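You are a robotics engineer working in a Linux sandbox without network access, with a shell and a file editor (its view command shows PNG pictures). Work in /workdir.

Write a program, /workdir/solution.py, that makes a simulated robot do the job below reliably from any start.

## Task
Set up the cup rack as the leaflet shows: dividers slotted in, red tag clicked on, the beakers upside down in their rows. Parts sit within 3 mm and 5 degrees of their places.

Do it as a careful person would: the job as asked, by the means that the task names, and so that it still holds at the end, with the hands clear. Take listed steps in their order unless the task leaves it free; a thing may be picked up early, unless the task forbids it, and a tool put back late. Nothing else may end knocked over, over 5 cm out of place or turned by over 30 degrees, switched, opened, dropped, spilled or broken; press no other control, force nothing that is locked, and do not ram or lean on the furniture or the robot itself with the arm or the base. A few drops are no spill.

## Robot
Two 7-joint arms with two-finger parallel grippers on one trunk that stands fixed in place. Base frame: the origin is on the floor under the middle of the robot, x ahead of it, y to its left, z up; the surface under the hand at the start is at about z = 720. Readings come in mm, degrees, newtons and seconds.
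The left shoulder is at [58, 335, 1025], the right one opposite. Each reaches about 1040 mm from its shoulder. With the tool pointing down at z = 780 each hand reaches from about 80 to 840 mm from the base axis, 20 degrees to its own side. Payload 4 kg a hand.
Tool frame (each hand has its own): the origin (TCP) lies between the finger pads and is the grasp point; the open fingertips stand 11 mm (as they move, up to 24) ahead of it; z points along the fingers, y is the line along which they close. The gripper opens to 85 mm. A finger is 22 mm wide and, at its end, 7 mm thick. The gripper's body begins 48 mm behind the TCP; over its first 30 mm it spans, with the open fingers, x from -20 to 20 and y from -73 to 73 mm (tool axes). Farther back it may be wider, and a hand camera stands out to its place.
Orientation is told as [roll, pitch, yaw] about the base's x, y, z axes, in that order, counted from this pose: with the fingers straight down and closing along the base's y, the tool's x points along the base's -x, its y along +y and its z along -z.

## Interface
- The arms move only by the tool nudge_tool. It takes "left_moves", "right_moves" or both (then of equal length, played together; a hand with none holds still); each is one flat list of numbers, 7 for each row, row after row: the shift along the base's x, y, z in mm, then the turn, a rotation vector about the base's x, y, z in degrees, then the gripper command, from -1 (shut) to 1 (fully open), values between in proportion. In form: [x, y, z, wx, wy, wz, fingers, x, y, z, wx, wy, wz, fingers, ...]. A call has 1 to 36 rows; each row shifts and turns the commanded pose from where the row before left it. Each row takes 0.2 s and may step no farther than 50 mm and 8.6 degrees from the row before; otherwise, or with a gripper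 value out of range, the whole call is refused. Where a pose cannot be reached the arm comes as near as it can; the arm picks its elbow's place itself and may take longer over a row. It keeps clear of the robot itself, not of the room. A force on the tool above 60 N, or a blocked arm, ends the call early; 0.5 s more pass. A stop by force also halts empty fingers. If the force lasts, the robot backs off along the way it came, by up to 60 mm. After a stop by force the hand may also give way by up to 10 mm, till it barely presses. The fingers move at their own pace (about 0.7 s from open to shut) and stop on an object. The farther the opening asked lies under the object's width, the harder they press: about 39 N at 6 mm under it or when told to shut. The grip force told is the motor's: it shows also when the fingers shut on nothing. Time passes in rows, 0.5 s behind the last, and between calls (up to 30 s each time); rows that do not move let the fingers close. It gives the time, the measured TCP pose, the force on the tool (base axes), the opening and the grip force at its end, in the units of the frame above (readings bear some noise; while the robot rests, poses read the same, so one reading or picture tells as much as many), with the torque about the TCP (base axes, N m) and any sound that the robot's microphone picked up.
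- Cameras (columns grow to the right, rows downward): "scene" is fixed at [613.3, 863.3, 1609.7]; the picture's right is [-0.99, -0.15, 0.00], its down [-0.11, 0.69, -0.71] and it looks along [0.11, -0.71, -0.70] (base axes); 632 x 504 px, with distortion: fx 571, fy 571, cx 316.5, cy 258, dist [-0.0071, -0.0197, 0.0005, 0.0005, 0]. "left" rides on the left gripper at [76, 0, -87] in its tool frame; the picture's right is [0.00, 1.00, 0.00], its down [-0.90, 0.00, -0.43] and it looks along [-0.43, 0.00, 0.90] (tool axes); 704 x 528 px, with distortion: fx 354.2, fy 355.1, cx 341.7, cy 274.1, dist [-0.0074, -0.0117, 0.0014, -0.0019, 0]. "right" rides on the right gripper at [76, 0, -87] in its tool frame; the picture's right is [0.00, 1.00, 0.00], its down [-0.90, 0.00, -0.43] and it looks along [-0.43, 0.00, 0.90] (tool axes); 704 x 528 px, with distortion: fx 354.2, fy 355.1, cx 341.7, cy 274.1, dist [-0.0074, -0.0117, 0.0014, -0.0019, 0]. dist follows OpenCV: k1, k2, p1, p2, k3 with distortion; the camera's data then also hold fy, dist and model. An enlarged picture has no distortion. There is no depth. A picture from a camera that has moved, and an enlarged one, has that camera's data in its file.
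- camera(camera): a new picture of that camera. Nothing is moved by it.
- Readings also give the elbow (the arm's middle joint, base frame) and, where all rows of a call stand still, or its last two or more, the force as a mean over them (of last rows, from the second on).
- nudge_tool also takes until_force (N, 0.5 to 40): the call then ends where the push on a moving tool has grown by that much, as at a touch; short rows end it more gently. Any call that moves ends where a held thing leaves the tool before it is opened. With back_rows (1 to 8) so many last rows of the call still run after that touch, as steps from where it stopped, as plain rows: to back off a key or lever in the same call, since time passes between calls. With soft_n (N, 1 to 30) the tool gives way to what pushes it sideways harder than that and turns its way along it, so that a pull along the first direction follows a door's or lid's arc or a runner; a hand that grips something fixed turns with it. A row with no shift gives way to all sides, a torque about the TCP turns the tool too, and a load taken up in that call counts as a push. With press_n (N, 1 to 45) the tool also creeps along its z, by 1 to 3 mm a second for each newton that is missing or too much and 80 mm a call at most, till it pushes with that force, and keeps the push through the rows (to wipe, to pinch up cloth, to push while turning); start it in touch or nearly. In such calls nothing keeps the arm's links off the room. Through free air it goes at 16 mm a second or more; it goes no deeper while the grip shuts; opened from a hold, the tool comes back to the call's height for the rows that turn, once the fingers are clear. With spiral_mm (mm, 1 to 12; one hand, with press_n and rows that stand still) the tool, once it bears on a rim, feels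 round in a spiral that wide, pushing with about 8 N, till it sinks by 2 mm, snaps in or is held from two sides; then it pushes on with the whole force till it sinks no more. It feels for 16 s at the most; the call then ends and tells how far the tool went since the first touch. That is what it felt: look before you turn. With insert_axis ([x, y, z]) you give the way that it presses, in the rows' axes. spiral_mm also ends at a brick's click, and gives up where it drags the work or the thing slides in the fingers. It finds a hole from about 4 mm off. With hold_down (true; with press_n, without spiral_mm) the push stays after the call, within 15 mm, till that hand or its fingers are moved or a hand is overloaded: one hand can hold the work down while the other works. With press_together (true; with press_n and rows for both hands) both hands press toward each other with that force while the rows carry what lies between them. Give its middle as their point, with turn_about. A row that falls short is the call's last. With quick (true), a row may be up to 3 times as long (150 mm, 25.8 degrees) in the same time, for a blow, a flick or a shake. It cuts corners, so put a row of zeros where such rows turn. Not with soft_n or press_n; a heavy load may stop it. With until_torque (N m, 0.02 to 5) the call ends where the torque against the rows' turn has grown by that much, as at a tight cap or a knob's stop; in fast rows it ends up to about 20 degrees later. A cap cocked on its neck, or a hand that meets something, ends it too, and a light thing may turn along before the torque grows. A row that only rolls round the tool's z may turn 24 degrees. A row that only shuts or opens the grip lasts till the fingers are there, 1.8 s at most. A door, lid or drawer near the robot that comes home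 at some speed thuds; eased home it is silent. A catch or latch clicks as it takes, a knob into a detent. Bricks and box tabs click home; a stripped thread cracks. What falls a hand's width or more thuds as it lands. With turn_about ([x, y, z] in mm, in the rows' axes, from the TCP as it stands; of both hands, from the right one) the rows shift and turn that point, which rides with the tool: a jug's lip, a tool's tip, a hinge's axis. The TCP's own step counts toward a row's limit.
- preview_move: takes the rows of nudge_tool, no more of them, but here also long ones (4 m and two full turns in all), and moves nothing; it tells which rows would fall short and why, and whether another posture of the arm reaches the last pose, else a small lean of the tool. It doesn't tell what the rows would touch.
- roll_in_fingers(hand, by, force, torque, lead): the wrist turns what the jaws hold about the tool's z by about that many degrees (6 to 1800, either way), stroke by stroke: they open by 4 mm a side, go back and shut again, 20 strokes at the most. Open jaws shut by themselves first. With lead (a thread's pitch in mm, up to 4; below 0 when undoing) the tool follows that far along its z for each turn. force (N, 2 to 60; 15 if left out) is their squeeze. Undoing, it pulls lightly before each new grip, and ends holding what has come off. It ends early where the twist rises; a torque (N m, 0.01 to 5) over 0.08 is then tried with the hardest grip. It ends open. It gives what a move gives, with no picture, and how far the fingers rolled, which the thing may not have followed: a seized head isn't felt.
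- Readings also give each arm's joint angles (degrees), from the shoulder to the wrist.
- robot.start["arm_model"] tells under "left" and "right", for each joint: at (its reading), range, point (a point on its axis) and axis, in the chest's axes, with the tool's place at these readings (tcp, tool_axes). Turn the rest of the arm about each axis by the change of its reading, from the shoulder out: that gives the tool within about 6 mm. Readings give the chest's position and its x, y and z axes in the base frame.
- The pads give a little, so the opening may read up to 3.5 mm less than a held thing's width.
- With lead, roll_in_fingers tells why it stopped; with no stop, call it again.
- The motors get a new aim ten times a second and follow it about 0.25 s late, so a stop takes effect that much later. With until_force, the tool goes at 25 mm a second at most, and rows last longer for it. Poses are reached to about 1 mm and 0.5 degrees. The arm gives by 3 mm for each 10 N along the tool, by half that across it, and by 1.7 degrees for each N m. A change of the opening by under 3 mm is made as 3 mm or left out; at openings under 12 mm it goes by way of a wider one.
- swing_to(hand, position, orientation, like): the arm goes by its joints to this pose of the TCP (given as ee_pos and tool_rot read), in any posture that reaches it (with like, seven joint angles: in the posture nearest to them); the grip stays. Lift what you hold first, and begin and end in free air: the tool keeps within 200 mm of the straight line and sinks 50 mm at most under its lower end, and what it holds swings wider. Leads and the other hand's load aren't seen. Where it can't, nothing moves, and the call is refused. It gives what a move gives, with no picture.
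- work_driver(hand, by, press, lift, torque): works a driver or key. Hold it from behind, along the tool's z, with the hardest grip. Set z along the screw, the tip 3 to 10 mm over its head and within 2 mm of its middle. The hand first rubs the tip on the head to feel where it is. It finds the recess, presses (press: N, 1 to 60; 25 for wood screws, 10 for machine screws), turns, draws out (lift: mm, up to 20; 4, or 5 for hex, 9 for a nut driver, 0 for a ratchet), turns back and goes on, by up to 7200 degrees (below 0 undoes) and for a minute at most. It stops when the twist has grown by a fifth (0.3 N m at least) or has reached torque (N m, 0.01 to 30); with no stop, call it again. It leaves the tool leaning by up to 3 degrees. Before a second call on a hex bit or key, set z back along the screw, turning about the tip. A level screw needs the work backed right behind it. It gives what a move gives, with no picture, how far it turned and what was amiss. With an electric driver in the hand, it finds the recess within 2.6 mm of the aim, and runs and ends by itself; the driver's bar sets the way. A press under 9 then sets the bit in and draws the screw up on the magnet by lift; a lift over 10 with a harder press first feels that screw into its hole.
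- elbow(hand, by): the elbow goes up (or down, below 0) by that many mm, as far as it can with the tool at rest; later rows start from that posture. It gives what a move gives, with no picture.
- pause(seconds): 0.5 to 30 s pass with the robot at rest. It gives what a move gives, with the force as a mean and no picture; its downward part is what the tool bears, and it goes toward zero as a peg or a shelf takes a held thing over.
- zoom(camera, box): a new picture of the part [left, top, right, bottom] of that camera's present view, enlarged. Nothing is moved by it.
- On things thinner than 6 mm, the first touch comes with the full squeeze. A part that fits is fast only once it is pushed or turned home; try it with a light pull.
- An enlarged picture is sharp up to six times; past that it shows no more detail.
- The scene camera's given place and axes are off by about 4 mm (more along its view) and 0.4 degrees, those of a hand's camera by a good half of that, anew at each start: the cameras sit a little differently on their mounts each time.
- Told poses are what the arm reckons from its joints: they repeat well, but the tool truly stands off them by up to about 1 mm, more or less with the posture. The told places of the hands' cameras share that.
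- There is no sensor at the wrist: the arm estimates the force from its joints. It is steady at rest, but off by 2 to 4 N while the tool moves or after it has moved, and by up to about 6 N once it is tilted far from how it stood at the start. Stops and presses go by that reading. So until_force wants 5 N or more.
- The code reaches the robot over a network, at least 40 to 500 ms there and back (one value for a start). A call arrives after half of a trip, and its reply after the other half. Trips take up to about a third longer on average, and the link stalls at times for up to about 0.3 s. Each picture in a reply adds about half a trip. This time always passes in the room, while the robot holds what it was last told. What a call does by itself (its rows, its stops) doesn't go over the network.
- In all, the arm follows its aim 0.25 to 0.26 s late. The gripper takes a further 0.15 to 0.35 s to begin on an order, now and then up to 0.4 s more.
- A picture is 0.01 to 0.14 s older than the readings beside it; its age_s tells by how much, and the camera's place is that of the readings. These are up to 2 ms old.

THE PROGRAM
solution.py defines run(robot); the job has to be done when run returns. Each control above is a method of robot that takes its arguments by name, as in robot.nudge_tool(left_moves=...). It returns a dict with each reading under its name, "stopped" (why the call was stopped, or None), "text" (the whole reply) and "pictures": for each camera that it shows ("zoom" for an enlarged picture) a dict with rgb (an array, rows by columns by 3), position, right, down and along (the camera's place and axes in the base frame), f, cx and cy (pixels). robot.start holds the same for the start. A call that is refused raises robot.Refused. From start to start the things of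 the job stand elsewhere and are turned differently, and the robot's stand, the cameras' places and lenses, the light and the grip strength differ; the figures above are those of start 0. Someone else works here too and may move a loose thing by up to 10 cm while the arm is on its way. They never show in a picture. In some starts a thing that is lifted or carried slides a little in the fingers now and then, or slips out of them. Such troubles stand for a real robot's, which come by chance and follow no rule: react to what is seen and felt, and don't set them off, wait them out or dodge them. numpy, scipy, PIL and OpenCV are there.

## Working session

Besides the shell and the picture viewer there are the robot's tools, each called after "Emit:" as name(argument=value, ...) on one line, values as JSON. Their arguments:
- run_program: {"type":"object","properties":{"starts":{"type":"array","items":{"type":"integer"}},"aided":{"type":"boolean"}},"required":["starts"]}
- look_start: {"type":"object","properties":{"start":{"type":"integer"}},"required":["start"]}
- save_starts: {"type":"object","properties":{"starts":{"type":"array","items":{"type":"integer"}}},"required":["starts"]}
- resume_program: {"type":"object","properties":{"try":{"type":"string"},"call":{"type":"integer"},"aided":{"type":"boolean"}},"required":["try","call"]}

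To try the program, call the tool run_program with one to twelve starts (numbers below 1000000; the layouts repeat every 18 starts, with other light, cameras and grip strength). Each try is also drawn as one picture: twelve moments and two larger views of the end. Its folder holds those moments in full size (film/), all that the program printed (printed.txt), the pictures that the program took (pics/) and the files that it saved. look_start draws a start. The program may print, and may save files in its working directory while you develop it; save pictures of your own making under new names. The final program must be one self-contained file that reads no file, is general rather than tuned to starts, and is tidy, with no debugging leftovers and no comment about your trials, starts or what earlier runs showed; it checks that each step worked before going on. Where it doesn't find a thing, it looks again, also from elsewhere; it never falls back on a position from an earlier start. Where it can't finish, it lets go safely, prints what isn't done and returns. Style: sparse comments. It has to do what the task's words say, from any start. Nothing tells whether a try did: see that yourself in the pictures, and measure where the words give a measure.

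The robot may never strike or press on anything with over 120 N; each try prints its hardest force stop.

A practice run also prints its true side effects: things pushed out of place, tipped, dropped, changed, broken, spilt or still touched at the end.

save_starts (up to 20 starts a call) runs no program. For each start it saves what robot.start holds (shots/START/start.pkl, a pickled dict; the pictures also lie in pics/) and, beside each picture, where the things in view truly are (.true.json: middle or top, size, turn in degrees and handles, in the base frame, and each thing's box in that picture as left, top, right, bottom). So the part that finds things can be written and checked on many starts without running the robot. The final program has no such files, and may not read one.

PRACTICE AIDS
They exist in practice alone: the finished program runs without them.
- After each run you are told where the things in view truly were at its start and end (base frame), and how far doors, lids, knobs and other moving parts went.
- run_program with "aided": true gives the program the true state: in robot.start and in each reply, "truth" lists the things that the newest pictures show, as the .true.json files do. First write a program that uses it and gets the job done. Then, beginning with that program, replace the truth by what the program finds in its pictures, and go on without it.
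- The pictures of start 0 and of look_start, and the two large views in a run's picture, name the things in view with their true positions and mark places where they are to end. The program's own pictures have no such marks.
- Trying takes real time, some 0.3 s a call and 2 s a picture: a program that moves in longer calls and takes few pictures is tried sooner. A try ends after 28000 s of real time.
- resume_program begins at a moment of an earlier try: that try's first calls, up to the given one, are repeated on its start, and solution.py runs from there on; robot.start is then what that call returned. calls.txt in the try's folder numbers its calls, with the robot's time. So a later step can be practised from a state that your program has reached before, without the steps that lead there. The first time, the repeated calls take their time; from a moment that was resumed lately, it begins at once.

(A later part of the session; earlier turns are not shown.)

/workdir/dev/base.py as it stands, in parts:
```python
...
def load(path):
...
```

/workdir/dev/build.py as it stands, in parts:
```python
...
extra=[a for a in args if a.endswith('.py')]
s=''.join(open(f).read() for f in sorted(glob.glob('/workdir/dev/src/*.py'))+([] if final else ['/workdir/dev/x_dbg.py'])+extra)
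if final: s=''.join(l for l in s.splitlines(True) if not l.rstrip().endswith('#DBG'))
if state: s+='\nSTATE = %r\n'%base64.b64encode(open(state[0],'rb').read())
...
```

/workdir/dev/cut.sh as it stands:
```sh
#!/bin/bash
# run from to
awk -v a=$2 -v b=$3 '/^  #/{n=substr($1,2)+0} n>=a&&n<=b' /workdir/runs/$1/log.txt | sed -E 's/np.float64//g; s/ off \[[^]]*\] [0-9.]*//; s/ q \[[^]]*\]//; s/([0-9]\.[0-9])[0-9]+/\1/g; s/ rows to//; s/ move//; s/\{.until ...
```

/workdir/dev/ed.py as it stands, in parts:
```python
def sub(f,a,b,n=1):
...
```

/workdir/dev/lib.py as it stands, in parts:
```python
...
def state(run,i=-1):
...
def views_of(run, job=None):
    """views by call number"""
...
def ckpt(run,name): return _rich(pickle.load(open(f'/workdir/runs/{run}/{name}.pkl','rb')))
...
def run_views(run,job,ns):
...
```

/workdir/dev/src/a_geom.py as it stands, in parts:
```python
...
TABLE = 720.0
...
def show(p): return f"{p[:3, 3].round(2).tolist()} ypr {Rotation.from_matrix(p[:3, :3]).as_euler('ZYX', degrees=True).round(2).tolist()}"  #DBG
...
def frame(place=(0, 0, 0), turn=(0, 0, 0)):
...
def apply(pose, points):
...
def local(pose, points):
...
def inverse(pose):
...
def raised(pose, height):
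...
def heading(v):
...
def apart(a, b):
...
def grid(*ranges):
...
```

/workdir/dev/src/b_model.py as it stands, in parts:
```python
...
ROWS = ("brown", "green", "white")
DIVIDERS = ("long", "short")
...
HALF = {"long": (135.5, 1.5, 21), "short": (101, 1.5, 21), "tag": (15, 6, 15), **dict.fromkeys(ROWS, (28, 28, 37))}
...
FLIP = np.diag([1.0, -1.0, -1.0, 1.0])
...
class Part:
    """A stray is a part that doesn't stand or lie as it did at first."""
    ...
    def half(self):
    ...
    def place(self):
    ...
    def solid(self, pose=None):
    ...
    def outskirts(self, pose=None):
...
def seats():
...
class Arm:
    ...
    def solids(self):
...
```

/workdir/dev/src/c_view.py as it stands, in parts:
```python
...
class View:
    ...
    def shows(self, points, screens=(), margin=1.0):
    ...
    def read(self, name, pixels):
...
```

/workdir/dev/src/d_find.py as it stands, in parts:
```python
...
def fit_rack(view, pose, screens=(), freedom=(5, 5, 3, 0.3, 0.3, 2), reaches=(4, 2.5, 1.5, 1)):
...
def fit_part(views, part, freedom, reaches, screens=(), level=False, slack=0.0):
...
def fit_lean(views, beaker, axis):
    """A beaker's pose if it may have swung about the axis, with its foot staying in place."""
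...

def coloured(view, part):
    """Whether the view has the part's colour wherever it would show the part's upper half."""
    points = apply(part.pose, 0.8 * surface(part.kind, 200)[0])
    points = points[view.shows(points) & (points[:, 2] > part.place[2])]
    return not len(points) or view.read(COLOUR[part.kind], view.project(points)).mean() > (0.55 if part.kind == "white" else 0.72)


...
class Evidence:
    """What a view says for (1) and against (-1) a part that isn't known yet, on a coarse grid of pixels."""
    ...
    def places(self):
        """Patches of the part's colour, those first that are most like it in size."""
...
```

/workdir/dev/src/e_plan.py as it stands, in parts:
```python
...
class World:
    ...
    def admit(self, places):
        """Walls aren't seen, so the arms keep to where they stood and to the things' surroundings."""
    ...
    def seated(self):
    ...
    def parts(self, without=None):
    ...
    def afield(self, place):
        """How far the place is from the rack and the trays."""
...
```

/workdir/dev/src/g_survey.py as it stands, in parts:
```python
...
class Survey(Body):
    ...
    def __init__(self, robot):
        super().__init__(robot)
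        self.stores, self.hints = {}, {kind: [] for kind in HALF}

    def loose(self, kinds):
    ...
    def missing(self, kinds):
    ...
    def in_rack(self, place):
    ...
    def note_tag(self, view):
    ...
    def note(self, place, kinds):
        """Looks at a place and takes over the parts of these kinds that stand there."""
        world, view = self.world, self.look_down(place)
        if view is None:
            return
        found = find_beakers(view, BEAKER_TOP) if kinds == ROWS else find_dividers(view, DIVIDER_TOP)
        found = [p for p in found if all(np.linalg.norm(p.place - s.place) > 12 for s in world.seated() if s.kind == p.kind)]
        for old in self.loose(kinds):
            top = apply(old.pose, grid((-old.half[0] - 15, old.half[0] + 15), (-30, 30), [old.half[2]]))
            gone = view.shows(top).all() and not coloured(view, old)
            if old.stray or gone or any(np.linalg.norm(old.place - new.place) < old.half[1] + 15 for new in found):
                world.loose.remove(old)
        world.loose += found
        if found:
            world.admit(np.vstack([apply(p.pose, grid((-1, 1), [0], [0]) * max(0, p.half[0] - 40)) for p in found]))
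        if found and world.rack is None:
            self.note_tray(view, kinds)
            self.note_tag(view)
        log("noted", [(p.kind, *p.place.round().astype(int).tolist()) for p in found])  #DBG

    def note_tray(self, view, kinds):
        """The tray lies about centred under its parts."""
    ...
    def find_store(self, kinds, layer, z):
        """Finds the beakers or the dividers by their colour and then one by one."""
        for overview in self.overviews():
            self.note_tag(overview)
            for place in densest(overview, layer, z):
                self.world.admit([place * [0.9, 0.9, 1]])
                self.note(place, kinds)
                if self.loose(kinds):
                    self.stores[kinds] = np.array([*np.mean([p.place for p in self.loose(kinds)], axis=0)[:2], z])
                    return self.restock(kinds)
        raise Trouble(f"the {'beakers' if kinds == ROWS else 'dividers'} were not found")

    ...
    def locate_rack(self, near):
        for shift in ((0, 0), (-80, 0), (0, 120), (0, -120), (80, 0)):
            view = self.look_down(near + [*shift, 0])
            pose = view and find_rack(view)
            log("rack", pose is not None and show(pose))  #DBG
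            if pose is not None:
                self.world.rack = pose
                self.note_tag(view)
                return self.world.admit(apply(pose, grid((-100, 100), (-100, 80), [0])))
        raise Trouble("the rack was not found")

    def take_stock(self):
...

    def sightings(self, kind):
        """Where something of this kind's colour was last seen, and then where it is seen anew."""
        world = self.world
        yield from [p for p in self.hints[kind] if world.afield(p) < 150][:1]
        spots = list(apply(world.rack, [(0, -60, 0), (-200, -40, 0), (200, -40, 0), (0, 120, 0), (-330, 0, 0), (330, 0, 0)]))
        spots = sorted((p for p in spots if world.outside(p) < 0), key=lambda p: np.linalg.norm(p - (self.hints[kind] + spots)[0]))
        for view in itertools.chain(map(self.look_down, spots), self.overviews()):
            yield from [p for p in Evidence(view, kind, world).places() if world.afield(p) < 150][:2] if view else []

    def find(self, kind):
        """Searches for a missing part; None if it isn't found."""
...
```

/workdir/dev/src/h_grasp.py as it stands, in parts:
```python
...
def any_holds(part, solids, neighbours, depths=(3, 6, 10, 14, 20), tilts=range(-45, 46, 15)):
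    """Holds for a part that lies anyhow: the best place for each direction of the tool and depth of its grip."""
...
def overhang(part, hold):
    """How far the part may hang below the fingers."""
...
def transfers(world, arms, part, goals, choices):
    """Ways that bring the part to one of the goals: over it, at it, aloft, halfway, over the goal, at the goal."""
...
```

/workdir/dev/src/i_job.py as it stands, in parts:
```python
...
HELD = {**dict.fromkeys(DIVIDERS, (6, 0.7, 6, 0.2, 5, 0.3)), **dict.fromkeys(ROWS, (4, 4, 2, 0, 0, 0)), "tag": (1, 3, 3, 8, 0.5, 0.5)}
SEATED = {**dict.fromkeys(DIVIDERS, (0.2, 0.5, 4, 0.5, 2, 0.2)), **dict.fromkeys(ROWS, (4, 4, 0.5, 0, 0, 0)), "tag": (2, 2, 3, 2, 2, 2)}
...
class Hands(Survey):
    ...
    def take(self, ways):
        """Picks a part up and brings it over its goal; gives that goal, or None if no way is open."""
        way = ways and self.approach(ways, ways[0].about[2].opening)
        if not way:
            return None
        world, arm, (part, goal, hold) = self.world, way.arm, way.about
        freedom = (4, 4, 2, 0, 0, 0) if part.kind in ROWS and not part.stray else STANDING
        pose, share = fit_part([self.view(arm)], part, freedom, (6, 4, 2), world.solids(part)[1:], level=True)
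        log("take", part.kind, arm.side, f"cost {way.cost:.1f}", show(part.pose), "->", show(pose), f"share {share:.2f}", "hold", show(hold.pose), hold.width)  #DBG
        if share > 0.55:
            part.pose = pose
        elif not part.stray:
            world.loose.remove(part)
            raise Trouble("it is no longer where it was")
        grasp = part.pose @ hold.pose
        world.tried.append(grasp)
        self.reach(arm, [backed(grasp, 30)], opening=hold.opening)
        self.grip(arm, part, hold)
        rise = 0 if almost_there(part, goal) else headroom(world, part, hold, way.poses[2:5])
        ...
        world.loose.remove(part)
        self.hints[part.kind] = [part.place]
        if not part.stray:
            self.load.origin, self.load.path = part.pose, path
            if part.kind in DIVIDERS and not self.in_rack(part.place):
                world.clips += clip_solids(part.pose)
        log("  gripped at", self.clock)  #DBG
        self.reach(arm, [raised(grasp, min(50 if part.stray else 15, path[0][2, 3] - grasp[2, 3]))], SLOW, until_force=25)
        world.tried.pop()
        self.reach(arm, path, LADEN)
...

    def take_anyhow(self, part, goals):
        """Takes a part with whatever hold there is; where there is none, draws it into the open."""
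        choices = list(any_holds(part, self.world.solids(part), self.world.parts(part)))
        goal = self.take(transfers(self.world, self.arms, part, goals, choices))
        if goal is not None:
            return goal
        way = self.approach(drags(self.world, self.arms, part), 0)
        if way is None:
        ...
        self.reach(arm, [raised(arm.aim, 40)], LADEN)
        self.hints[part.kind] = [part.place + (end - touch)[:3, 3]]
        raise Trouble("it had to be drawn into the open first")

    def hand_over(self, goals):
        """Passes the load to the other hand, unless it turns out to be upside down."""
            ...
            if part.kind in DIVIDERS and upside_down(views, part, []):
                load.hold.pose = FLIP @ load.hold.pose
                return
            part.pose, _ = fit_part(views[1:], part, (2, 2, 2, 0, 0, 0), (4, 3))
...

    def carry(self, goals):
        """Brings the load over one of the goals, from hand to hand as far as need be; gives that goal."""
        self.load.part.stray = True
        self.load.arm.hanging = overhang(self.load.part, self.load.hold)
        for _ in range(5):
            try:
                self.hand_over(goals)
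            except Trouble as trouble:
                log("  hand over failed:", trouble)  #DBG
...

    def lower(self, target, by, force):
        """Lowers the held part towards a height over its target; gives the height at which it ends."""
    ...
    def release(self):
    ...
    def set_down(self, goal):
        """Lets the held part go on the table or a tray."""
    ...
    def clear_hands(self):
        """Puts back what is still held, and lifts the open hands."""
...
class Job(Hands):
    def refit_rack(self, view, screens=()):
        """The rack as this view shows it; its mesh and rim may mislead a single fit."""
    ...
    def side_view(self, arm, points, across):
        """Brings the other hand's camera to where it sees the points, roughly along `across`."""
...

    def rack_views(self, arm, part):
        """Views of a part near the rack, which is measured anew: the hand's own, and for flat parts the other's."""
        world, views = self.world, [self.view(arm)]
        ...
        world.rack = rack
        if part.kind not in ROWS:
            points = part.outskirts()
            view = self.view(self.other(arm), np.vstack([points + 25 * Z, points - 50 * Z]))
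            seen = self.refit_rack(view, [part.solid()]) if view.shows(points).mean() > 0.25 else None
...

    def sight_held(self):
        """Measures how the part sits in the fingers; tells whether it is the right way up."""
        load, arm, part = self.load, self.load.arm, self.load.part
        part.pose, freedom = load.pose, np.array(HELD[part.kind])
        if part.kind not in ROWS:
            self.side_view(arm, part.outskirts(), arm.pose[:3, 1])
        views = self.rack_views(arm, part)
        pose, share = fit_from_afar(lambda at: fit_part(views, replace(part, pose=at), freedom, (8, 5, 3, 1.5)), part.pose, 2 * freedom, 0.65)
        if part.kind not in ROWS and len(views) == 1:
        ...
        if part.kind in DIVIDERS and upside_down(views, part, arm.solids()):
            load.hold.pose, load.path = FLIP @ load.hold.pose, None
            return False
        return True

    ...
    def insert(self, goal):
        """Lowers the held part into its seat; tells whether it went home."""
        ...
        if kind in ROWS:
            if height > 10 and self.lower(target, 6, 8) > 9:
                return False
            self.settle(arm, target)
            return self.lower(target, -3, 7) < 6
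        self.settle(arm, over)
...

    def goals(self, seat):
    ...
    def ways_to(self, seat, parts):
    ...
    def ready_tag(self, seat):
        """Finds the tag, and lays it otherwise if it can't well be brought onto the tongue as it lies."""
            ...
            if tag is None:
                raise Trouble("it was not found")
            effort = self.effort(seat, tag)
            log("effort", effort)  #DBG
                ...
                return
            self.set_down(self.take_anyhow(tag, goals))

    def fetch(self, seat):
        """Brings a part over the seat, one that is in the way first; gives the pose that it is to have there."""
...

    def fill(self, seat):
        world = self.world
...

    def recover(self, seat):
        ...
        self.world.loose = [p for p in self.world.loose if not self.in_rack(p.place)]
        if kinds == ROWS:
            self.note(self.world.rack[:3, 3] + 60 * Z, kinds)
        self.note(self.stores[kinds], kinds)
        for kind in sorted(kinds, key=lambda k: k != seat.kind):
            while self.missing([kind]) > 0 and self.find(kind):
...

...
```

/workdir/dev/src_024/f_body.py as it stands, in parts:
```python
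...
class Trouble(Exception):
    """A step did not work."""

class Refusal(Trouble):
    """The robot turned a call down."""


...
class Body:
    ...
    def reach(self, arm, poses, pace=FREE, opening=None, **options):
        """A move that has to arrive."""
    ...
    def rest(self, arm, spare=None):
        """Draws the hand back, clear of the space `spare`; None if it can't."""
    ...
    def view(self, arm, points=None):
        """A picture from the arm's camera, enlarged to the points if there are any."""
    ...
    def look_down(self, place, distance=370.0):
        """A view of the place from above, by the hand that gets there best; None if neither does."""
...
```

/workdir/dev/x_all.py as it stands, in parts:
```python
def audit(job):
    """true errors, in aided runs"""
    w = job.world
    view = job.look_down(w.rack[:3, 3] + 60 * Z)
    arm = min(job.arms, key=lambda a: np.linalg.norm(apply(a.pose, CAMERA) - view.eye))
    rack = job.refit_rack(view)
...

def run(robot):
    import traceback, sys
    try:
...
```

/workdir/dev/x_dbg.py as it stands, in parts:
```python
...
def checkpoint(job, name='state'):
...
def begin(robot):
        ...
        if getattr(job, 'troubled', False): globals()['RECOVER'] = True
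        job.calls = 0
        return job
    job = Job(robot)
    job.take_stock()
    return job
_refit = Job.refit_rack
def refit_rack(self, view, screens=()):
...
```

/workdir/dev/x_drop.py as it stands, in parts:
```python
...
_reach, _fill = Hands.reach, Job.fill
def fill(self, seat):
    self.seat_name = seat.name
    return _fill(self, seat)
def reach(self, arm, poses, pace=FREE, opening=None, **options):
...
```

```bash
cd /workdir && cat > /tmp/t.py <<'E'
exec(open('/workdir/dev/lib.py').read())
run='022_start31'; job=state(run); V=views_of(run)
log=lambda *a:None
ns=[n for n in V if n>195]
w=job.world
for n,v in zip(ns,run_views(run,job,ns)):
    r,sh=fit_rack(v,w.rack,w.parts())
    out=[]
    for s in (w.seats[7],w.seats[10]):
        p=Part(s.kind,r@s.pose)
        if v.shows(apply(p.pose,[[0,0,37]]))[0]:
            q,share=fit_part([v],p,SEATED[s.kind],(6,4,2)); out.append((local(p.pose,q[:3,3])[:2].round(1).tolist(),round(float(share),2)))
        else: out.append(None)
    if any(out) and sh>0.5: print(n,round(sh,2),out)
E
python3 /tmp/t.py; grep -E "^(seated|CHECK)" runs/022_start31/log.txt | cut -c1-24 | paste - - | tail -13
```

```text
196 0.92 [([1.4, -4.8], 0.36), None]
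204 0.93 [([-4.0, -1.5], 0.95), None]
212 0.8 [([-4.5, -1.5], 0.98), ([-0.5, 2.8], 0.35)]
221 0.74 [([-4.5, -1.3], 0.99), None]
229 0.62 [([-3.8, -1.0], 0.97), None]
237 0.65 [([-4.4, -2.1], 0.94), None]
245 0.93 [([-4.3, -1.1], 0.97), ([-3.9, -0.2], 0.19)]
254 0.93 [([-4.1, -1.1], 0.97), ([-0.4, -2.6], 0.98)]
262 0.88 [([-4.3, -1.1], 0.99), ([-0.4, -2.6], 0.99)]
271 0.88 [([-4.1, -1.0], 0.99), ([-0.2, -2.6], 1.0)]
279 0.75 [([-4.6, -1.0], 0.97), ([-0.6, -2.4], 0.95)]
288 0.77 [([-4.6, -1.0], 0.96), ([-0.7, -2.5], 0.99)]
296 0.72 [([-4.8, -0.9], 0.94), None]
305 0.84 [([-5.4, -1.2], 0.94), None]
314 0.72 [([-4.1, -0.8], 0.97), ([-0.3, -2.3], 0.98)]
322 0.75 [([-4.1, -0.6], 1.0), ([-0.3, -2.1], 1.0)]
330 0.65 [None, ([-0.3, -2.2], 0.99)]
338 0.72 [None, ([-0.3, -2.1], 0.99)]
370 0.79 [([-4.4, -1.1], 0.94), ([-0.5, -2.6], 0.88)]
371 0.86 [([-4.1, -1.2], 0.97), ([-0.3, -2.7], 1.0)]
372 0.64 [([-4.6, -1.3], 0.96), None]
CHECKPOINT 153	seated brown beaker 1 [-
seated brown beaker 1 [1	CHECKPOINT 187
seated brown beaker 2 [0	CHECKPOINT 204
seated brown beaker 3 [-	CHECKPOINT 221
seated brown beaker 4 [0	CHECKPOINT 237
seated green beaker 1 [-	CHECKPOINT 254
seated green beaker 2 [-	CHECKPOINT 271
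seated green beaker 3 [-	CHECKPOINT 288
seated green beaker 4 [0	CHECKPOINT 305
seated white beaker 1 [0	CHECKPOINT 322
seated white beaker 2 [-	CHECKPOINT 338
seated white beaker 3 [-	CHECKPOINT 353
seated white beaker 4 [-	
```

```bash
cd /workdir && dev/cut.sh 022_start31 160 204 120 | grep -E "rack|held|seated|take|trouble" ; python3 dev/mont.py /tmp/m.png 2 0.9 runs/022_start31/fit_196.jpg runs/022_start31/fit_204.jpg
```

```text
 rack [686.2,-3.3,718.9] ypr [-88.8,-0.0,-0.1] share 0.8
 held [0.0,-3.6,0.5] ypr [-0.0,0.0,0.0] share 0.9 views 1
 rack [686.3,-3.3,718.6] ypr [-88.5,-0.1,-0.2] share 0.8
seated brown beaker 1 [-0.6,-1.7,0.4] ypr [135.0,-0.0,0.0] share 0.9
take brown left cost 4.0 [751.0,102.5,763.5] ypr [46.4,0.2,0.1] -> [750.3,105.2,766.4] ypr [46.4,0.2,0.1] share 1.0 hold
 rack [685.7,0.1,719.7] ypr [-88.6,0.0,-0.0] share 0.7
 held [0.8,0.3,0.0] ypr [-0.0,0.0,0.0] share 1.0 views 1
 rack [685.9,0.1,719.4] ypr [-88.6,-0.0,0.0] share 0.8
seated brown beaker 1 [1.3,-0.0,0.9] ypr [135.0,0.0,0.0] share 1.0
take brown right cost 4.2 [685.0,-249.5,763.6] ypr [-0.0,0.0,0.0] -> [685.2,-249.3,762.6] ypr [0.0,0.0,0.0] share 0.9 ho
 rack [686.5,0.5,721.4] ypr [-88.5,-0.1,0.3] share 0.6
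 held [-0.3,-4.1,-0.4] ypr [0.0,0.0,0.0] share 0.9 views 1
 rack [686.8,1.0,720.6] ypr [-88.5,-0.3,0.7] share 0.6
seated brown beaker 2 [0.0,-0.4,-0.6] ypr [120.0,-0.0,-0.0] share 0.9
```

View /tmp/m.png

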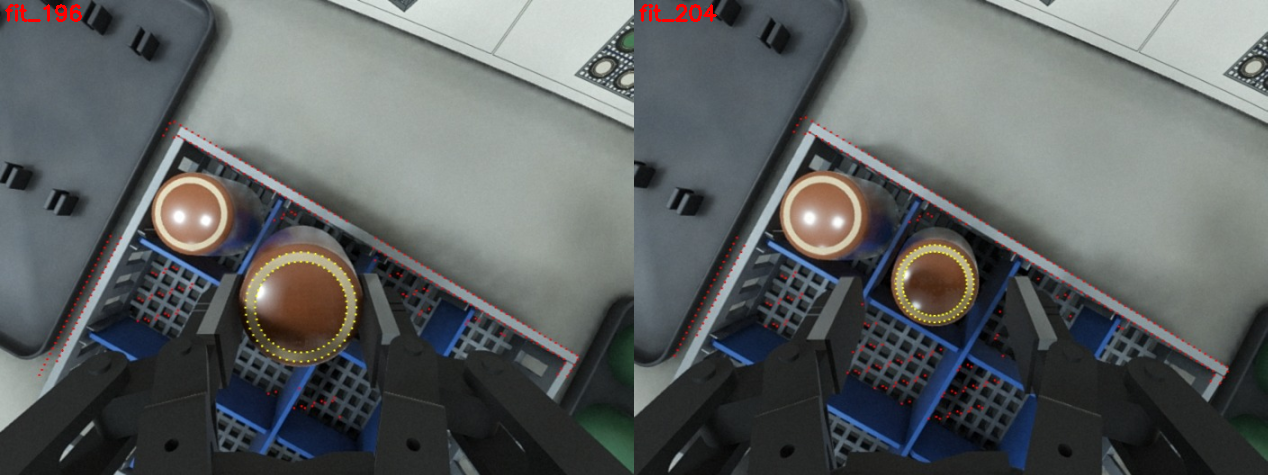

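```bash
cd /workdir && cat > /tmp/t.py <<'E'
exec(open('/workdir/dev/lib.py').read())
run='022_start31'; job=ckpt(run,'state_187'); V=views_of(run)
log=lambda *a:None
w=job.world
v=run_views(run,job,[204])[0]
scr=w.parts()+[Part('brown',w.rack@w.seats[7].pose).solid()]
for z in (0,-2):
  for s in grid((-5,0,5),(-5,0,5),[z]):
    t=time.time(); r,sh=fit_rack(v,w.rack@frame(s),scr); print(s,show(r),round(sh,2),round(time.time()-t,3))
E
python3 /tmp/t.py
```

```text
[-5 -5  0] [678.19, 5.58, 711.5] ypr [-88.44, -0.1, 0.39] 0.26 0.041
[-5  0  0] [686.81, 2.54, 717.67] ypr [-88.5, -0.05, 0.44] 0.48 0.037
[-5  5  0] [687.16, 5.57, 712.06] ypr [-88.48, -0.05, 0.46] 0.53 0.037
[ 0 -5  0] [680.75, 0.7, 720.27] ypr [-89.28, -0.09, 0.15] 0.12 0.036
[0 0 0] [686.55, -0.08, 718.81] ypr [-88.5, -0.06, 0.15] 0.55 0.037
[0 5 0] [686.77, 2.09, 718.47] ypr [-88.49, -0.03, 0.45] 0.51 0.037
[ 5 -5  0] [681.15, -3.54, 718.16] ypr [-88.48, -0.18, -0.07] 0.33 0.036
[5 0 0] [686.61, -3.13, 717.62] ypr [-88.52, -0.21, -0.01] 0.77 0.037
[5 5 0] [686.61, -3.11, 717.56] ypr [-88.52, -0.19, -0.01] 0.77 0.037
[-5 -5 -2] [678.16, 5.66, 711.32] ypr [-88.45, -0.09, 0.4] 0.27 0.036
[-5  0 -2] [687.16, 5.52, 712.15] ypr [-88.48, -0.04, 0.46] 0.51 0.036
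[-5  5 -2] [687.17, 5.62, 711.99] ypr [-88.49, -0.08, 0.47] 0.53 0.037
[ 0 -5 -2] [678.21, -1.77, 714.4] ypr [-88.65, -0.14, 0.24] 0.28 0.035
[ 0  0 -2] [686.61, -3.09, 717.52] ypr [-88.52, -0.19, -0.01] 0.77 0.036
[ 0  5 -2] [686.61, -3.08, 717.49] ypr [-88.51, -0.18, -0.02] 0.79 0.036
[ 5 -5 -2] [678.13, -3.52, 717.96] ypr [-88.66, -0.15, 0.23] 0.4 0.035
[ 5  0 -2] [686.61, -3.1, 717.54] ypr [-88.51, -0.19, -0.01] 0.78 0.035
[ 5  5 -2] [686.61, -3.09, 717.51] ypr [-88.51, -0.19, -0.01] 0.77 0.036
```

```bash
cd /workdir && cat > /tmp/t.py <<'E'
exec(open('/workdir/dev/lib.py').read())
log=lambda *a:None
out=[]
for d in sys.argv[2:]:
    run=d.rstrip('/').split('/')[-1]; V=views_of(run)
    states=sorted(int(p[-7:-4]) for p in glob.glob(f'/workdir/runs/{run}/state_*.pkl'))
    L=open(f'/workdir/runs/{run}/log.txt').read().splitlines()
    n=0; items=[]
    for i,l in enumerate(L):
        if l.startswith('  #'): n=int(l[3:].split()[0])
        if l.startswith('  rack') and not L[i-1].startswith('  rack') and n+1 in V and (L[i+1].startswith(('seated','  held','  rack'))):
            items.append((n+1,any(x.startswith('  held') for x in L[i+1:i+3]),[float(x) for x in re.findall(r'-?\d+\.\d*',l)]))
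    rng=np.random.default_rng(1)
    for n,held,online in items[::2] if len(run)%2 else items[1::3]:
        job=ckpt(run,'state_%03d'%max(s for s in states if s<n)); w=job.world
        seat=next(s for s in w.seats if not s.filled)
        v=run_views(run,job,[n])[0]
        scr=w.parts()+[Part(seat.kind,raised(w.rack@seat.pose,58*held)).solid()]
        level=frame((*online[:2],TABLE),online[3]*Z)
        dense=[fit_rack(v,level@frame(s),scr) for s in grid((-6,-3,0,3,6),(-6,-3,0,3,6),(-3,0,3))]
        best=max(dense,key=lambda f:f[1])
        probe=apply(seat.pose,[0,0,0])
        errs=[(round(float(np.linalg.norm((apply(p,probe)-apply(best[0],probe))[:2])),1),round(float(s),2)) for p,s in dense]
        out.append((run,n,held,best[1],errs,np.linalg.norm(np.array(online[:2])-best[0][:2,3])))
pickle.dump(out,open(sys.argv[1],'wb'))
E
(timeout 560 python3 /tmp/t.py /tmp/o1.pkl runs/022_start{20,27,31,32} &  timeout 560 python3 /tmp/t.py /tmp/o2.pkl runs/022_start33 runs/020_start{16,17,18}; wait); python3 - <<'E'
import pickle,numpy as np
o=pickle.load(open('/tmp/o1.pkl','rb'))+pickle.load(open('/tmp/o2.pkl','rb'))
print(len(o),'best share pct',np.percentile([x[3] for x in o],[0,5,25,50]))
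print('online off>1.5',[(x[0],x[1],round(x[5],1)) for x in o if x[5]>1.5])
g=np.array([[a,b,c] for a in (-6,-3,0,3,6) for b in (-6,-3,0,3,6) for c in (-3,0,3)])
for name,m in (('z0',g[:,2]==0),('z0 inner',(g[:,2]==0)&(abs(g[:,:2])<4).all(1)),('6 grid',(g[:,2]==0)&(g[:,:2]%6==0).all(1)),('quincunx',(g[:,2]==0)&(g[:,:2].sum(1)%6==0))):
    bad=[]
    for x in o:
        e=np.array(x[4])[m]; k=e[:,1].argmax()
        if e[k,0]>1.2: bad.append((x[0][4:],x[1],e[k].tolist(),round(x[3],2)))
    print(name,m.sum(),bad)
print('hit share',np.percentile([(np.array(x[4])[:,0]<1).mean() for x in o],[0,5,25,50]))
print('margin to best wrong',np.percentile([x[3]-max([s for e,s in x[4] if e>2],default=0) for x in o],[0,2,5,25,50]))
E
```

```text
160 best share pct [0.41148325 0.62280971 0.72854601 0.77371041]
online off>1.5 [('022_start20', 17, np.float64(4.1)), ('022_start20', 38, np.float64(4.2)), ('022_start20', 61, np.float64(3.7)), ('022_start27', 18, np.float64(1.8)), ('022_start27', 39, np.float64(2.1)), ('022_start27', 60, np.float64(2.0)), ('022_start27', 82, np.float64(2.1)), ('022_start27', 157, np.float64(2.1)), ('022_start31', 19, np.float64(3.8)), ('022_start31', 40, np.float64(3.9)), ('022_start31', 61, np.float64(3.9)), ('022_start31', 138, np.float64(3.3)), ('022_start31', 196, np.float64(4.2)), ('022_start32', 141, np.float64(4.8)), ('022_start33', 17, np.float64(3.1)), ('022_start33', 40, np.float64(3.1)), ('022_start33', 58, np.float64(2.9)), ('022_start33', 80, np.float64(3.0)), ('022_start33', 102, np.float64(2.9)), ('022_start33', 157, np.float64(2.6)), ('020_start16', 80, np.float64(1.8)), ('020_start16', 106, np.float64(2.1)), ('020_start16', 127, np.float64(1.8)), ('020_start17', 21, np.float64(2.1))]
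z0 25 []
z0 inner 9 []
6 grid 9 [('start20', 17, [11.1, 0.72], np.float64(0.73))]
quincunx 13 [('start20', 17, [11.1, 0.72], np.float64(0.73))]
hit share [0.21333333 0.266      0.32       0.34666667]
margin to best wrong [0.01006135 0.03656494 0.07780854 0.17436816 0.23177277]
```

```bash
cd /workdir && cp -r dev/src dev/src_025 && python3 - <<'E'
exec(open('dev/ed.py').read())
sub('i_job.py','''        world = self.world
        screens = world.parts() + list(screens)
        for shifts in ((-5, 0, 5), range(-15, 16, 5)):
            fits = [fit_rack(view, world.rack @ frame(shift), screens) for shift in grid(shifts, shifts, [0])]
            pose, share = max(fits, key=lambda f: f[1] - 0.005 * apart(f[0], world.rack)[0])
            if share > 0.65:
                break
''','''        screens, rack = self.world.parts() + list(screens), self.world.rack
        level = frame((*rack[:2, 3], TABLE), heading(rack[:3, 0]) * Z)
        for shifts in (range(-6, 7, 3), range(-16, 17, 4)):
            fits = [fit_rack(view, level @ frame(shift), screens) for shift in grid(shifts, shifts, [0])]
            pose, share = max(fits, key=lambda f: f[1] - 0.005 * apart(f[0], level)[0])
            if share > 0.65:
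                break
''')
# take: unconfirmed parts
sub('i_job.py','''        pose, share = fit_part([self.view(arm)], part, freedom, (6, 4, 2), world.solids(part)[1:], level=True)
''','''        view, screens = self.view(arm), world.solids(part)[1:]
        pose, share = fit_part([view], part, freedom, (6, 4, 2), screens, level=True)
''')
sub('i_job.py','''        if share > 0.55:
            part.pose = pose
        elif not part.stray:
            world.loose.remove(part)
            raise Trouble("it is no longer where it was")
''','''        self.hints[part.kind] = [part.place]
        if share > 0.55:
            part.pose = pose
        elif not (part.stray and coloured(view, part, screens)):
            world.loose.remove(part)
            self.doubts.append(part.place)
            raise Trouble("it is not where it was taken to be")
''')
sub('i_job.py','''        world.loose.remove(part)
        self.hints[part.kind] = [part.place]
        if not part.stray:
''','''        world.loose.remove(part)
        self.doubts.clear()
        if not part.stray:
''')
sub('d_find.py','''def coloured(view, part):''','''def coloured(view, part, screens=()):''')
sub('d_find.py','''    points = points[view.shows(points) & (points[:, 2] > part.place[2])]''','''    points = points[view.shows(points, screens) & (points[:, 2] > part.place[2])]''')
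sub('g_survey.py','''        self.stores, self.hints = {}, {kind: [] for kind in HALF}
''','''        self.stores, self.hints, self.doubts = {}, {kind: [] for kind in HALF}, []
''')
sub('g_survey.py','''        found = [p for p in found if all(np.linalg.norm(p.place - s.place) > 12 for s in world.seated() if s.kind == p.kind)]
''','''        found = [p for p in found if all(np.linalg.norm(p.place - spot) > 12
                                         for spot in self.doubts + [s.place for s in world.seated() if s.kind == p.kind])]
''')
E
grep -n "def note" -A22 dev/src/g_survey.py | sed -n 1,30p
```

```text
46:    def note_tag(self, view):
47-        self.hints["tag"] = Evidence(view, "tag", self.world).places() + self.hints["tag"]
48-
49:    def note(self, place, kinds):
50-        """Looks at a place and takes over the parts of these kinds that stand there."""
51-        world, view = self.world, self.look_down(place)
52-        if view is None:
53-            return
54-        found = find_beakers(view, BEAKER_TOP) if kinds == ROWS else find_dividers(view, DIVIDER_TOP)
55-        found = [p for p in found if all(np.linalg.norm(p.place - spot) > 12
56-                                         for spot in self.doubts + [s.place for s in world.seated() if s.kind == p.kind])]
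57-        for old in self.loose(kinds):
58-            top = apply(old.pose, grid((-old.half[0] - 15, old.half[0] + 15), (-30, 30), [old.half[2]]))
59-            gone = view.shows(top).all() and not coloured(view, old)
60-            if old.stray or gone or any(np.linalg.norm(old.place - new.place) < old.half[1] + 15 for new in found):
61-                world.loose.remove(old)
62-        world.loose += found
63-        if found:
64-            world.admit(np.vstack([apply(p.pose, grid((-1, 1), [0], [0]) * max(0, p.half[0] - 40)) for p in found]))
65-        if found and world.rack is None:
66-            self.note_tray(view, kinds)
67-            self.note_tag(view)
68-        log("noted", [(p.kind, *p.place.round().astype(int).tolist()) for p in found])  #DBG
69-
70:    def note_tray(self, view, kinds):
71-        """The tray lies about centred under its parts."""
72-        parts = self.loose(kinds)
73-        middle, size, yaw = cv2.minAreaRect(np.vstack([p.outskirts()[:, :2] for p in parts]).astype(np.float32))
74-        guess = frame((*middle, TABLE), (yaw + 90 * (size[1] > size[0])) * Z)
75-        pose, share = fit_from_afar(lambda at: fit_tray(view, at, [p.solid() for p in parts]), guess, (25, 25, 0, 0, 0, 4), 0.6)
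```

```bash
cd /workdir && python3 - <<'E'
exec(open('dev/ed.py').read())
# hints for all kinds
sub('g_survey.py','''    def note_tag(self, view):
        self.hints["tag"] = Evidence(view, "tag", self.world).places() + self.hints["tag"]
''','''    def note_patches(self, view, kinds=("tag",)):
        """Remembers where the view shows the colour of a part that is missing."""
        for kind in kinds:
            if self.missing([kind]) > 0:
                self.hints[kind] = Evidence(view, kind, self.world).places() + self.hints[kind]
''')
sub('g_survey.py','''            self.note_tray(view, kinds)
            self.note_tag(view)
''','''            self.note_tray(view, kinds)
        self.note_patches(view, ("tag",) if world.rack is None else kinds)
''')
sub('g_survey.py','self.note_tag(','self.note_patches(',9)
sub('g_survey.py','''    def sightings(self, kind):
        """Where something of this kind's colour was last seen, and then where it is seen anew."""
        world = self.world
        yield from [p for p in self.hints[kind] if world.afield(p) < 150][:1]
''','''    def sightings(self, kind):
        """Where something of this kind's colour was last seen and then, if none is at hand, where it is seen anew."""
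        world, hints = self.world, self.hints[kind]
        yield from [p for i, p in enumerate(hints) if world.afield(p) < 150 and all(np.linalg.norm((p - q)[:2]) > 50 for q in hints[:i])][:3]
        if self.loose([kind]):
            return
''')
sub('f_body.py','''class Refusal(Trouble):''','''class Absence(Trouble):
    """A part was not found."""


class Refusal(Trouble):''')
# take_anyhow / drag
sub('i_job.py','''        """Takes a part with whatever hold there is; where there is none, draws it into the open."""
        choices = list(any_holds(part, self.world.solids(part), self.world.parts(part)))
        goal = self.take(transfers(self.world, self.arms, part, goals, choices))
        if goal is not None:
            return goal
        way =''','''        """Takes a part with whatever hold there is."""
        choices = list(any_holds(part, self.world.solids(part), self.world.parts(part)))
        return self.take(transfers(self.world, self.arms, part, goals, choices))

    def drag(self, part):
        """Draws a part into the open."""
        way =''')
sub('i_job.py','''        self.hints[part.kind] = [part.place + (end - touch)[:3, 3]]
        raise Trouble("it had to be drawn into the open first")
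''','''        self.hints[part.kind] = [part.place + (end - touch)[:3, 3]]
''')
sub('i_job.py','''    def carry(self, goals):
        """Brings the load over one of the goals, from hand to hand as far as need be; gives that goal."""
        self.load.part.stray = True
        self.load.arm.hanging = overhang(self.load.part, self.load.hold)
        for _ in range(5):
            try:
                self.hand_over(goals)
            except''','''    def carry(self, goals, regrip):
        """Brings the load over one of the goals, from hand to hand as far as need be; gives that goal."""
        self.load.part.stray, self.load.path = True, None
        self.load.arm.hanging = overhang(self.load.part, self.load.hold)
        for attempt in range(6):
            try:
                if regrip or attempt:
                    self.hand_over(goals)
            except''')
sub('i_job.py','''    def rack_views(self, arm, part):
        """Views of a part near the rack, which is measured anew: the hand's own, and for flat parts the other's."""''',
'''    def rack_views(self, arm, part, both):
        """Views of a part near the rack, which is measured anew: the hand's own, and with `both` the other's."""''')
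sub('i_job.py','''        if part.kind not in ROWS:
            points = part.outskirts()
''','''        if both:
            points = part.outskirts()
''')
sub('i_job.py','''    def sight_held(self):
        """Measures how the part sits in the fingers; tells whether it is the right way up."""
        load, arm, part = self.load, self.load.arm, self.load.part
        part.pose, freedom = load.pose, np.array(HELD[part.kind])
        if part.kind not in ROWS:
            self.side_view(arm, part.outskirts(), arm.pose[:3, 1])
        views = self.rack_views(arm, part)
''','''    def sight_held(self, wary):
        """Measures how the part sits in the fingers, if `wary` a beaker's lean too; tells whether it is upright."""
        load, arm, part = self.load, self.load.arm, self.load.part
        part.pose, freedom, both = load.pose, np.array(HELD[part.kind]), wary or part.kind not in ROWS
        if both:
            self.side_view(arm, part.outskirts(), arm.pose[:3, 1])
        views = self.rack_views(arm, part, both)
        if wary and part.kind in ROWS and load.held:
            pose, share = fit_lean(views, part, arm.pose[:3, 1])
            if share > 0.5 and pose[2, 2] < np.cos(np.radians(3.5)):
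                load.hold.pose = inverse(pose) @ arm.pose
                return False
            views = views[:1]
''')
sub('i_job.py','''            load.hold.pose, load.path = FLIP @ load.hold.pose, None
''','''            load.hold.pose = FLIP @ load.hold.pose
''')
sub('i_job.py','''self.lower(target, 6, 8) > 9:''','''self.lower(target, 6, 8) > 15:''')
sub('i_job.py','''self.lower(target, -3, 7) < 6''','''self.lower(target, -3, 7) < 15''')
sub('i_job.py','''                raise Trouble("it was not found")
            effort''','''                raise Absence("it was not found")
            effort''')
sub('i_job.py','''            self.set_down(self.take_anyhow(tag, goals))
''','''            goal = self.take_anyhow(tag, goals)
            self.drag(tag) if goal is None else self.set_down(goal)
''')
s=open('dev/src/i_job.py').read()
i=s.index('    def fetch(self, seat):')
s=s[:i]+'''    def free(self, part):
        """Makes room round a part that can't be gripped."""
        standing = [p for p in self.loose(ROWS) if not p.stray and np.linalg.norm(p.place - part.place) < 100]
        if part.kind in ROWS and standing:
            near = min(standing, key=lambda p: np.linalg.norm(p.place - part.place))
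            self.fill(next(s for s in self.world.seats if s.kind == near.kind and not s.filled), [near])
        else:
            self.drag(part)

    def candidates(self, seat):
        """The parts that may go into the seat; only the nearest if some are in the way."""
        if seat.kind == "tag":
            self.ready_tag(seat)
        parts = sorted(self.loose([seat.kind]), key=lambda p: np.linalg.norm(local(self.world.rack @ seat.pose, p.place)))
        if not parts:
            raise Absence("it was not found")
        return [p for p in parts if p.stray or self.in_rack(p.place)][:1] or parts

    def fetch(self, seat, parts):
        """Brings one of the parts over the seat; gives the pose that it is to have there."""
        goal = self.take(self.ways_to(seat, parts))
        if goal is not None:
            return goal
        if seat.kind == "tag":
            raise Trouble("no arm can bring it there")
        parts[0].stray = True
        if self.take_anyhow(parts[0], [(0.0, parts[0].pose)]) is None:
            self.free(parts[0])
            raise Trouble("it had to be freed first")
        return self.carry(self.goals(seat), regrip=True)

    def fill(self, seat, parts):
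        world = self.world
        inside = inverse(world.rack) @ self.fetch(seat, parts)
        wary = self.load.part.stray
        for _ in range(4 if seat.kind in ROWS else 3):
            arm, part, over = self.load.arm, self.load.part, self.load.arm.aim
            part.stray, arm.hanging = False, 2 * part.half[2]
            if not self.sight_held(wary):
                inside = inverse(world.rack) @ self.carry(self.goals(seat), regrip=False)
            elif self.insert(world.rack @ inside):
                break
            else:
                self.reach(arm, [raised(arm.aim, over[2, 3] - arm.aim[2, 3])], (10, 2))
                wary = True
        else:
            raise Trouble("it does not go in")
        self.release()
        self.hints[seat.kind] = [apply(world.rack, inside[:3, 3])]
        views = self.rack_views(arm, Part(seat.kind, world.rack @ inside), seat.kind not in ROWS)
        if not self.confirm(seat, views, 1.9):
            raise Trouble("it is not to be seen in its place")

    def confirm(self, seat, views, play):
        """Tells whether the views show the seat's part there; a beaker that is off by more than `play` is loose again."""
        part = Part(seat.kind, self.world.rack @ seat.pose)
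        seat.filled = False
        pose, share = fit_part(views, part, SEATED[seat.kind], (6, 4, 2), [] if seat.kind in ROWS else self.world.solids())
        log("seated", seat.name, show(inverse(part.pose) @ pose), f"share {share:.2f}")  #DBG
        if share > 0.5 and seat.kind in ROWS and np.linalg.norm((pose - part.pose)[:2, 3]) > play:
            self.world.loose.append(Part(seat.kind, pose))
        else:
            seat.filled = share > 0.5
        return share > 0.5

    def survey_rack(self):
        """A view of the rack from above, in which it is measured anew."""
        view = self.look_down(self.world.rack[:3, 3] + 40 * Z)
        rack = view and self.refit_rack(view)
        if rack is None:
            return self.locate_rack(self.world.rack[:3, 3])
        self.world.rack = rack
        self.note_patches(view)
        return view

    def recover(self, seat):
        """Frees the hands and takes stock of the rack and of the parts that are due."""
        self.clear_hands()
        self.world.loose = [p for p in self.world.loose if not self.in_rack(p.place) and p.kind != "tag"]
        view = self.survey_rack()
        if seat.kind == "tag":
            return
        kinds = ROWS if seat.kind in ROWS else DIVIDERS
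        self.note(self.look_down(self.stores[kinds]), kinds)
        self.note(view, kinds)
        for kind in sorted(kinds, key=lambda k: k != seat.kind):
            while self.missing([kind]) > 0 and self.find(kind):
                pass

    def complete(self, seat):
        """Fills the seat, taking stock anew after whatever goes wrong; tells whether it is filled."""
        troubled, absences = False, 0
        troubled = globals().pop("RECOVER", False)  #DBG
        for _ in range(14):
            if seat.filled or absences > 2:
                break
            try:
                if troubled:
                    self.recover(seat)
                self.fill(seat, self.candidates(seat))
                troubled = False
            except Exception as trouble:
                print(f"{seat.name}: {trouble}")
                if not isinstance(trouble, Trouble): import traceback; log(traceback.format_exc()); print("Traceback")  #DBG
                log(f"TROUBLE {seat.name}: {trouble}")  #DBG
                checkpoint(self, "trouble")  #DBG
                troubled, absences = True, absences + isinstance(trouble, Absence)
        if troubled:
            self.clear_hands()
        return seat.filled

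    def assemble(self):
        """Fills the seats in their order, and in the end sets right the beakers that were nudged."""
        for seat in self.world.seats:
            if not seat.filled: checkpoint(self)  #DBG
            if not self.complete(seat) and seat.kind in DIVIDERS:
                return
            if globals().get("UNTIL") == seat.name: return  #DBG
        checkpoint(self)  #DBG
        for _ in range(3):
            view = self.survey_rack()
            beakers = [s for s in self.world.seats if s.filled and s.kind in ROWS]
            for seat in beakers:
                self.confirm(seat, [view], 2.2)
            if all(seat.filled for seat in beakers):
                return
            for seat in beakers:
                self.complete(seat)

    def withdraw(self):
        self.clear_hands()
        for arm in self.arms:
            self.rest(arm)


def run(robot):
    job = Job(robot)
    job = begin(robot)  #DBG
    try:
        if job.world.rack is None:  #DBG
            job.take_stock()  #DBG
        job.take_stock()  #FINAL
        job.assemble()
        audit(job)  #DBG
    except Exception as trouble:
        print(f"stopped: {trouble}")
        import traceback; log(traceback.format_exc()); print("Traceback")  #DBG
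    try:
        job.withdraw()
    except Trouble as trouble:
        print(f"the hands may not be clear: {trouble}")
    undone = [seat.name for seat in job.world.seats if not seat.filled]
    print("not done: " + ", ".join(undone) if undone else "the rack is set up")
'''
s=s.replace("    job = Job(robot)\n    job = begin","    job = Job(robot)  #FINAL\n    job = begin")
open('dev/src/i_job.py','w').write(s)
# note takes a view
sub('g_survey.py','''    def note(self, place, kinds):
        """Looks at a place and takes over the parts of these kinds that stand there."""
        world, view = self.world, self.look_down(place)
''','''    def note(self, view, kinds):
        """Takes over the parts of these kinds that the view shows standing."""
        world = self.world
''')
sub('g_survey.py','''                self.note(place, kinds)''','''                self.note(self.look_down(place), kinds)''',2)
sub('g_survey.py','''                return self.world.admit(apply(pose, grid((-100, 100), (-100, 80), [0])))
''','''                self.world.admit(apply(pose, grid((-100, 100), (-100, 80), [0])))
                return view
''')
b=open('dev/build.py').read()
b=b.replace("if final: s=''.join(l for l in s.splitlines(True) if not l.rstrip().endswith('#DBG'))","s=''.join(l.replace('  #FINAL','') for l in s.splitlines(True) if not l.rstrip().endswith('#DBG' if final else '#FINAL'))")
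open('dev/build.py','w').write(b)
x=open('dev/x_all.py').read(); x=x[:x.index('def run(robot)')]
x=x.replace('''    w = job.world
''','''    w = job.world
    if "truth" not in job.robot.start or globals().get("UNTIL"): return
''')
d=open('dev/x_dbg.py').read()
d=d.replace('''    job = Job(robot)
    job.take_stock()
    return job
''','''    return Job(robot)
''').replace("job.calls = 0\n","job.calls = 0; job.__dict__.setdefault('doubts', [])\n")
open('dev/x_dbg.py','w').write(d+x)
open('dev/x_all.py','w').write('')
p=open('dev/x_drop.py').read().replace('def fill(self, seat):','def fill(self, seat, parts):').replace('_fill(self, seat)','_fill(self, seat, parts)')
open('dev/x_drop.py','w').write(p)
E
sed -n '/def note(self/,/def note_tray/p' dev/src/g_survey.py; python3 dev/build.py
```

```text
    def note(self, view, kinds):
        """Takes over the parts of these kinds that the view shows standing."""
        world = self.world
        if view is None:
            return
        found = find_beakers(view, BEAKER_TOP) if kinds == ROWS else find_dividers(view, DIVIDER_TOP)
        found = [p for p in found if all(np.linalg.norm(p.place - spot) > 12
                                         for spot in self.doubts + [s.place for s in world.seated() if s.kind == p.kind])]
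        for old in self.loose(kinds):
            top = apply(old.pose, grid((-old.half[0] - 15, old.half[0] + 15), (-30, 30), [old.half[2]]))
            gone = view.shows(top).all() and not coloured(view, old)
            if old.stray or gone or any(np.linalg.norm(old.place - new.place) < old.half[1] + 15 for new in found):
                world.loose.remove(old)
        world.loose += found
        if found:
            world.admit(np.vstack([apply(p.pose, grid((-1, 1), [0], [0]) * max(0, p.half[0] - 40)) for p in found]))
        if found and world.rack is None:
            self.note_tray(view, kinds)
        self.note_patches(view, ("tag",) if world.rack is None else kinds)
        log("noted", [(p.kind, *p.place.round().astype(int).tolist()) for p in found])  #DBG

    def note_tray(self, view, kinds):
2330 lines
```

```bash
cd /workdir && python3 - <<'E'
exec(open('dev/ed.py').read())
sub('i_job.py','''        self.note(view, kinds)
        for kind''','''        if kinds == ROWS:
            self.note(view, kinds)
        self.note_patches(view, kinds)
        for kind''')
sub('i_job.py','+ 40 * Z)\n        rack = view','+ 50 * Z)\n        rack = view')
sub('g_survey.py','''        self.note_patches(view, ("tag",) if world.rack is None else kinds)
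''','''        self.note_patches(view, ("tag",) if world.rack is None else kinds)
''')
E
for r in 0 3 7; do echo $r $(ls runs/025_start$r | grep pkl | sed 's/.pkl//'); done; python3 dev/rep2.py 025_start7 | cut -c1-110 | sed -n 1,40p | tail -22
```

```text
0 state_008 state_028 state_083 state_104 state_122 state_140 state_189 state_384 state_469 state_487 state_503 trouble_038 trouble_153 trouble_197 trouble_315 trouble_394 trouble_508 trouble_527 trouble_546 trouble_565 trouble_584 trouble_604 trouble_623 trouble_643 trouble_662 trouble_682
3 state_010 state_029 state_089 state_111 state_131 state_151 state_198 state_262 state_319 state_359 state_375 state_391 state_424 state_480 state_514 state_531 state_658 state_674 trouble_039 trouble_164 trouble_234 trouble_272 trouble_322 trouble_433 trouble_540 trouble_568 trouble_599 trouble_630
7 state_008 state_039 state_106 state_125 state_145 state_168 state_247 state_264 state_298 state_315 state_332 state_349 state_366 trouble_048 trouble_182 trouble_214 trouble_273 trouble_376 trouble_387 trouble_395 trouble_403 trouble_411 trouble_419 trouble_427 trouble_435 trouble_443 trouble_451
      hand over
      hand over
      OK front long divider
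  #180 DROP red tag 0 [520,-261,769]
      found tag [512,-261,726][104,-0,90] 
      found tag [512,-260,726][-165,-0,90] 
    #214 ! the fingers did not close on it
      found tag [559,-225,726][-165,-0,90] 
      OK red tag
  #271 DROP brown beaker 2 2 [658,-472,853]
      OK brown beaker 2
  #374 DROP green beaker 3 2 [537,-503,841]
    #386 ! it is no longer where it was
    #394 ! it is no longer where it was
    #402 ! it is no longer where it was
    #410 ! it is no longer where it was
    #418 ! it is no longer where it was
    #426 ! it is no longer where it was
    #434 ! it is no longer where it was
    #442 ! it is no longer where it was
    #450 ! it is no longer where it was
    ['  File "solution.py", line 2125, in complete', '    raise Trouble(f"the {seat.name} could not be put in"
```

```bash
cd /workdir && python3 dev/build.py runs/025_start7/trouble_376.pkl
```

```text
2334 lines
```

Emit:
resume_program(try="025_start7", call=376, aided=true)

```text
start 7: the program ran to its end; ended at 5952 s after 1382 calls; force stops 0; side effects: rack white0 broken; picture: runs/026_start7/film.png
truly, at the start (base frame, mm): 
truly, at the end (base frame, mm): cup rack middle [579.0, -439.0, 747.0], turned -135.0 degrees; long divider middle [562.0, -421.0, 749.0], turned -135.0 degrees; long divider middle [610.0, -469.0, 749.0], turned 45.0 degrees; short divider middle [635.0, -396.0, 749.0], turned 135.0 degrees; short divider middle [585.0, -445.0, 749.0], turned 135.0 degrees; short divider middle [537.0, -493.0, 749.0], turned 135.0 degrees; espresso beaker middle [10891.0, 3714.0, -60016.0], turned 6.0 degrees; espresso beaker middle [514.0, -419.0, 765.0], turned 81.0 degrees; espresso beaker middle [609.0, -323.0, 765.0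], turned 30.0 degrees; espresso beaker middle [560.0, -371.0, 765.0], turned 46.0 degrees; espresso beaker middle [610.0, -420.0, 765.0], turned 16.0 degrees; espresso beaker middle [658.0, -372.0, 765.0], turned 1.0 degrees; espresso beaker middle [561.0, -469.0, 765.0], turned 1.0 degrees; espresso beaker middle [467.0, -468.0, 768.0], turned 14.0 degrees; espresso beaker middle [559.0, -566.0, 765.0], turned -13.0 degrees; espresso beaker middle [707.0, -420.0, 765.0], turned -25.0 degrees
green beaker 4: it was not found
green beaker 4: no arm can bring it there
green beaker 4: no arm can bring it there
green beaker 4: the right hand did not arrive (stopped in row 7 (right hand): the held thing left the tool; the commanded pose is now the measured one)
green beaker 4: no arm can bring it there
green beaker 4: no arm can bring it there
green beaker 4: no arm can bring it there
green beaker 4: no arm can bring it there
green beaker 4: no arm can bring it there
green beaker 4: no arm can bring it there
green beaker 4: no arm can bring it there
green beaker 4: no arm can bring it there
green beaker 4: no arm can bring it there
green beaker 4: no arm can bring it there
white beaker 4: the right hand did not arrive (out of reach)
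white beaker 4: it is not where it was taken to be
white beaker 4: the left hand did not arrive (out of reach)
white beaker 4: it is not where it was taken to be
white beaker 4: no arm can get at it
white beaker 4: no arm can get at it
white beaker 4: the fingers did not close on it
white beaker 4: it had to be freed first
white beaker 4: no arm can get at it
white beaker 4: the fingers did not close on it
white beaker 4: the fingers did not close on it
white beaker 4: the fingers did not close on it
white beaker 4: it was not found
white beaker 4: the left hand did not arrive (out of reach)
not done: green beaker 4, white beaker 4
```

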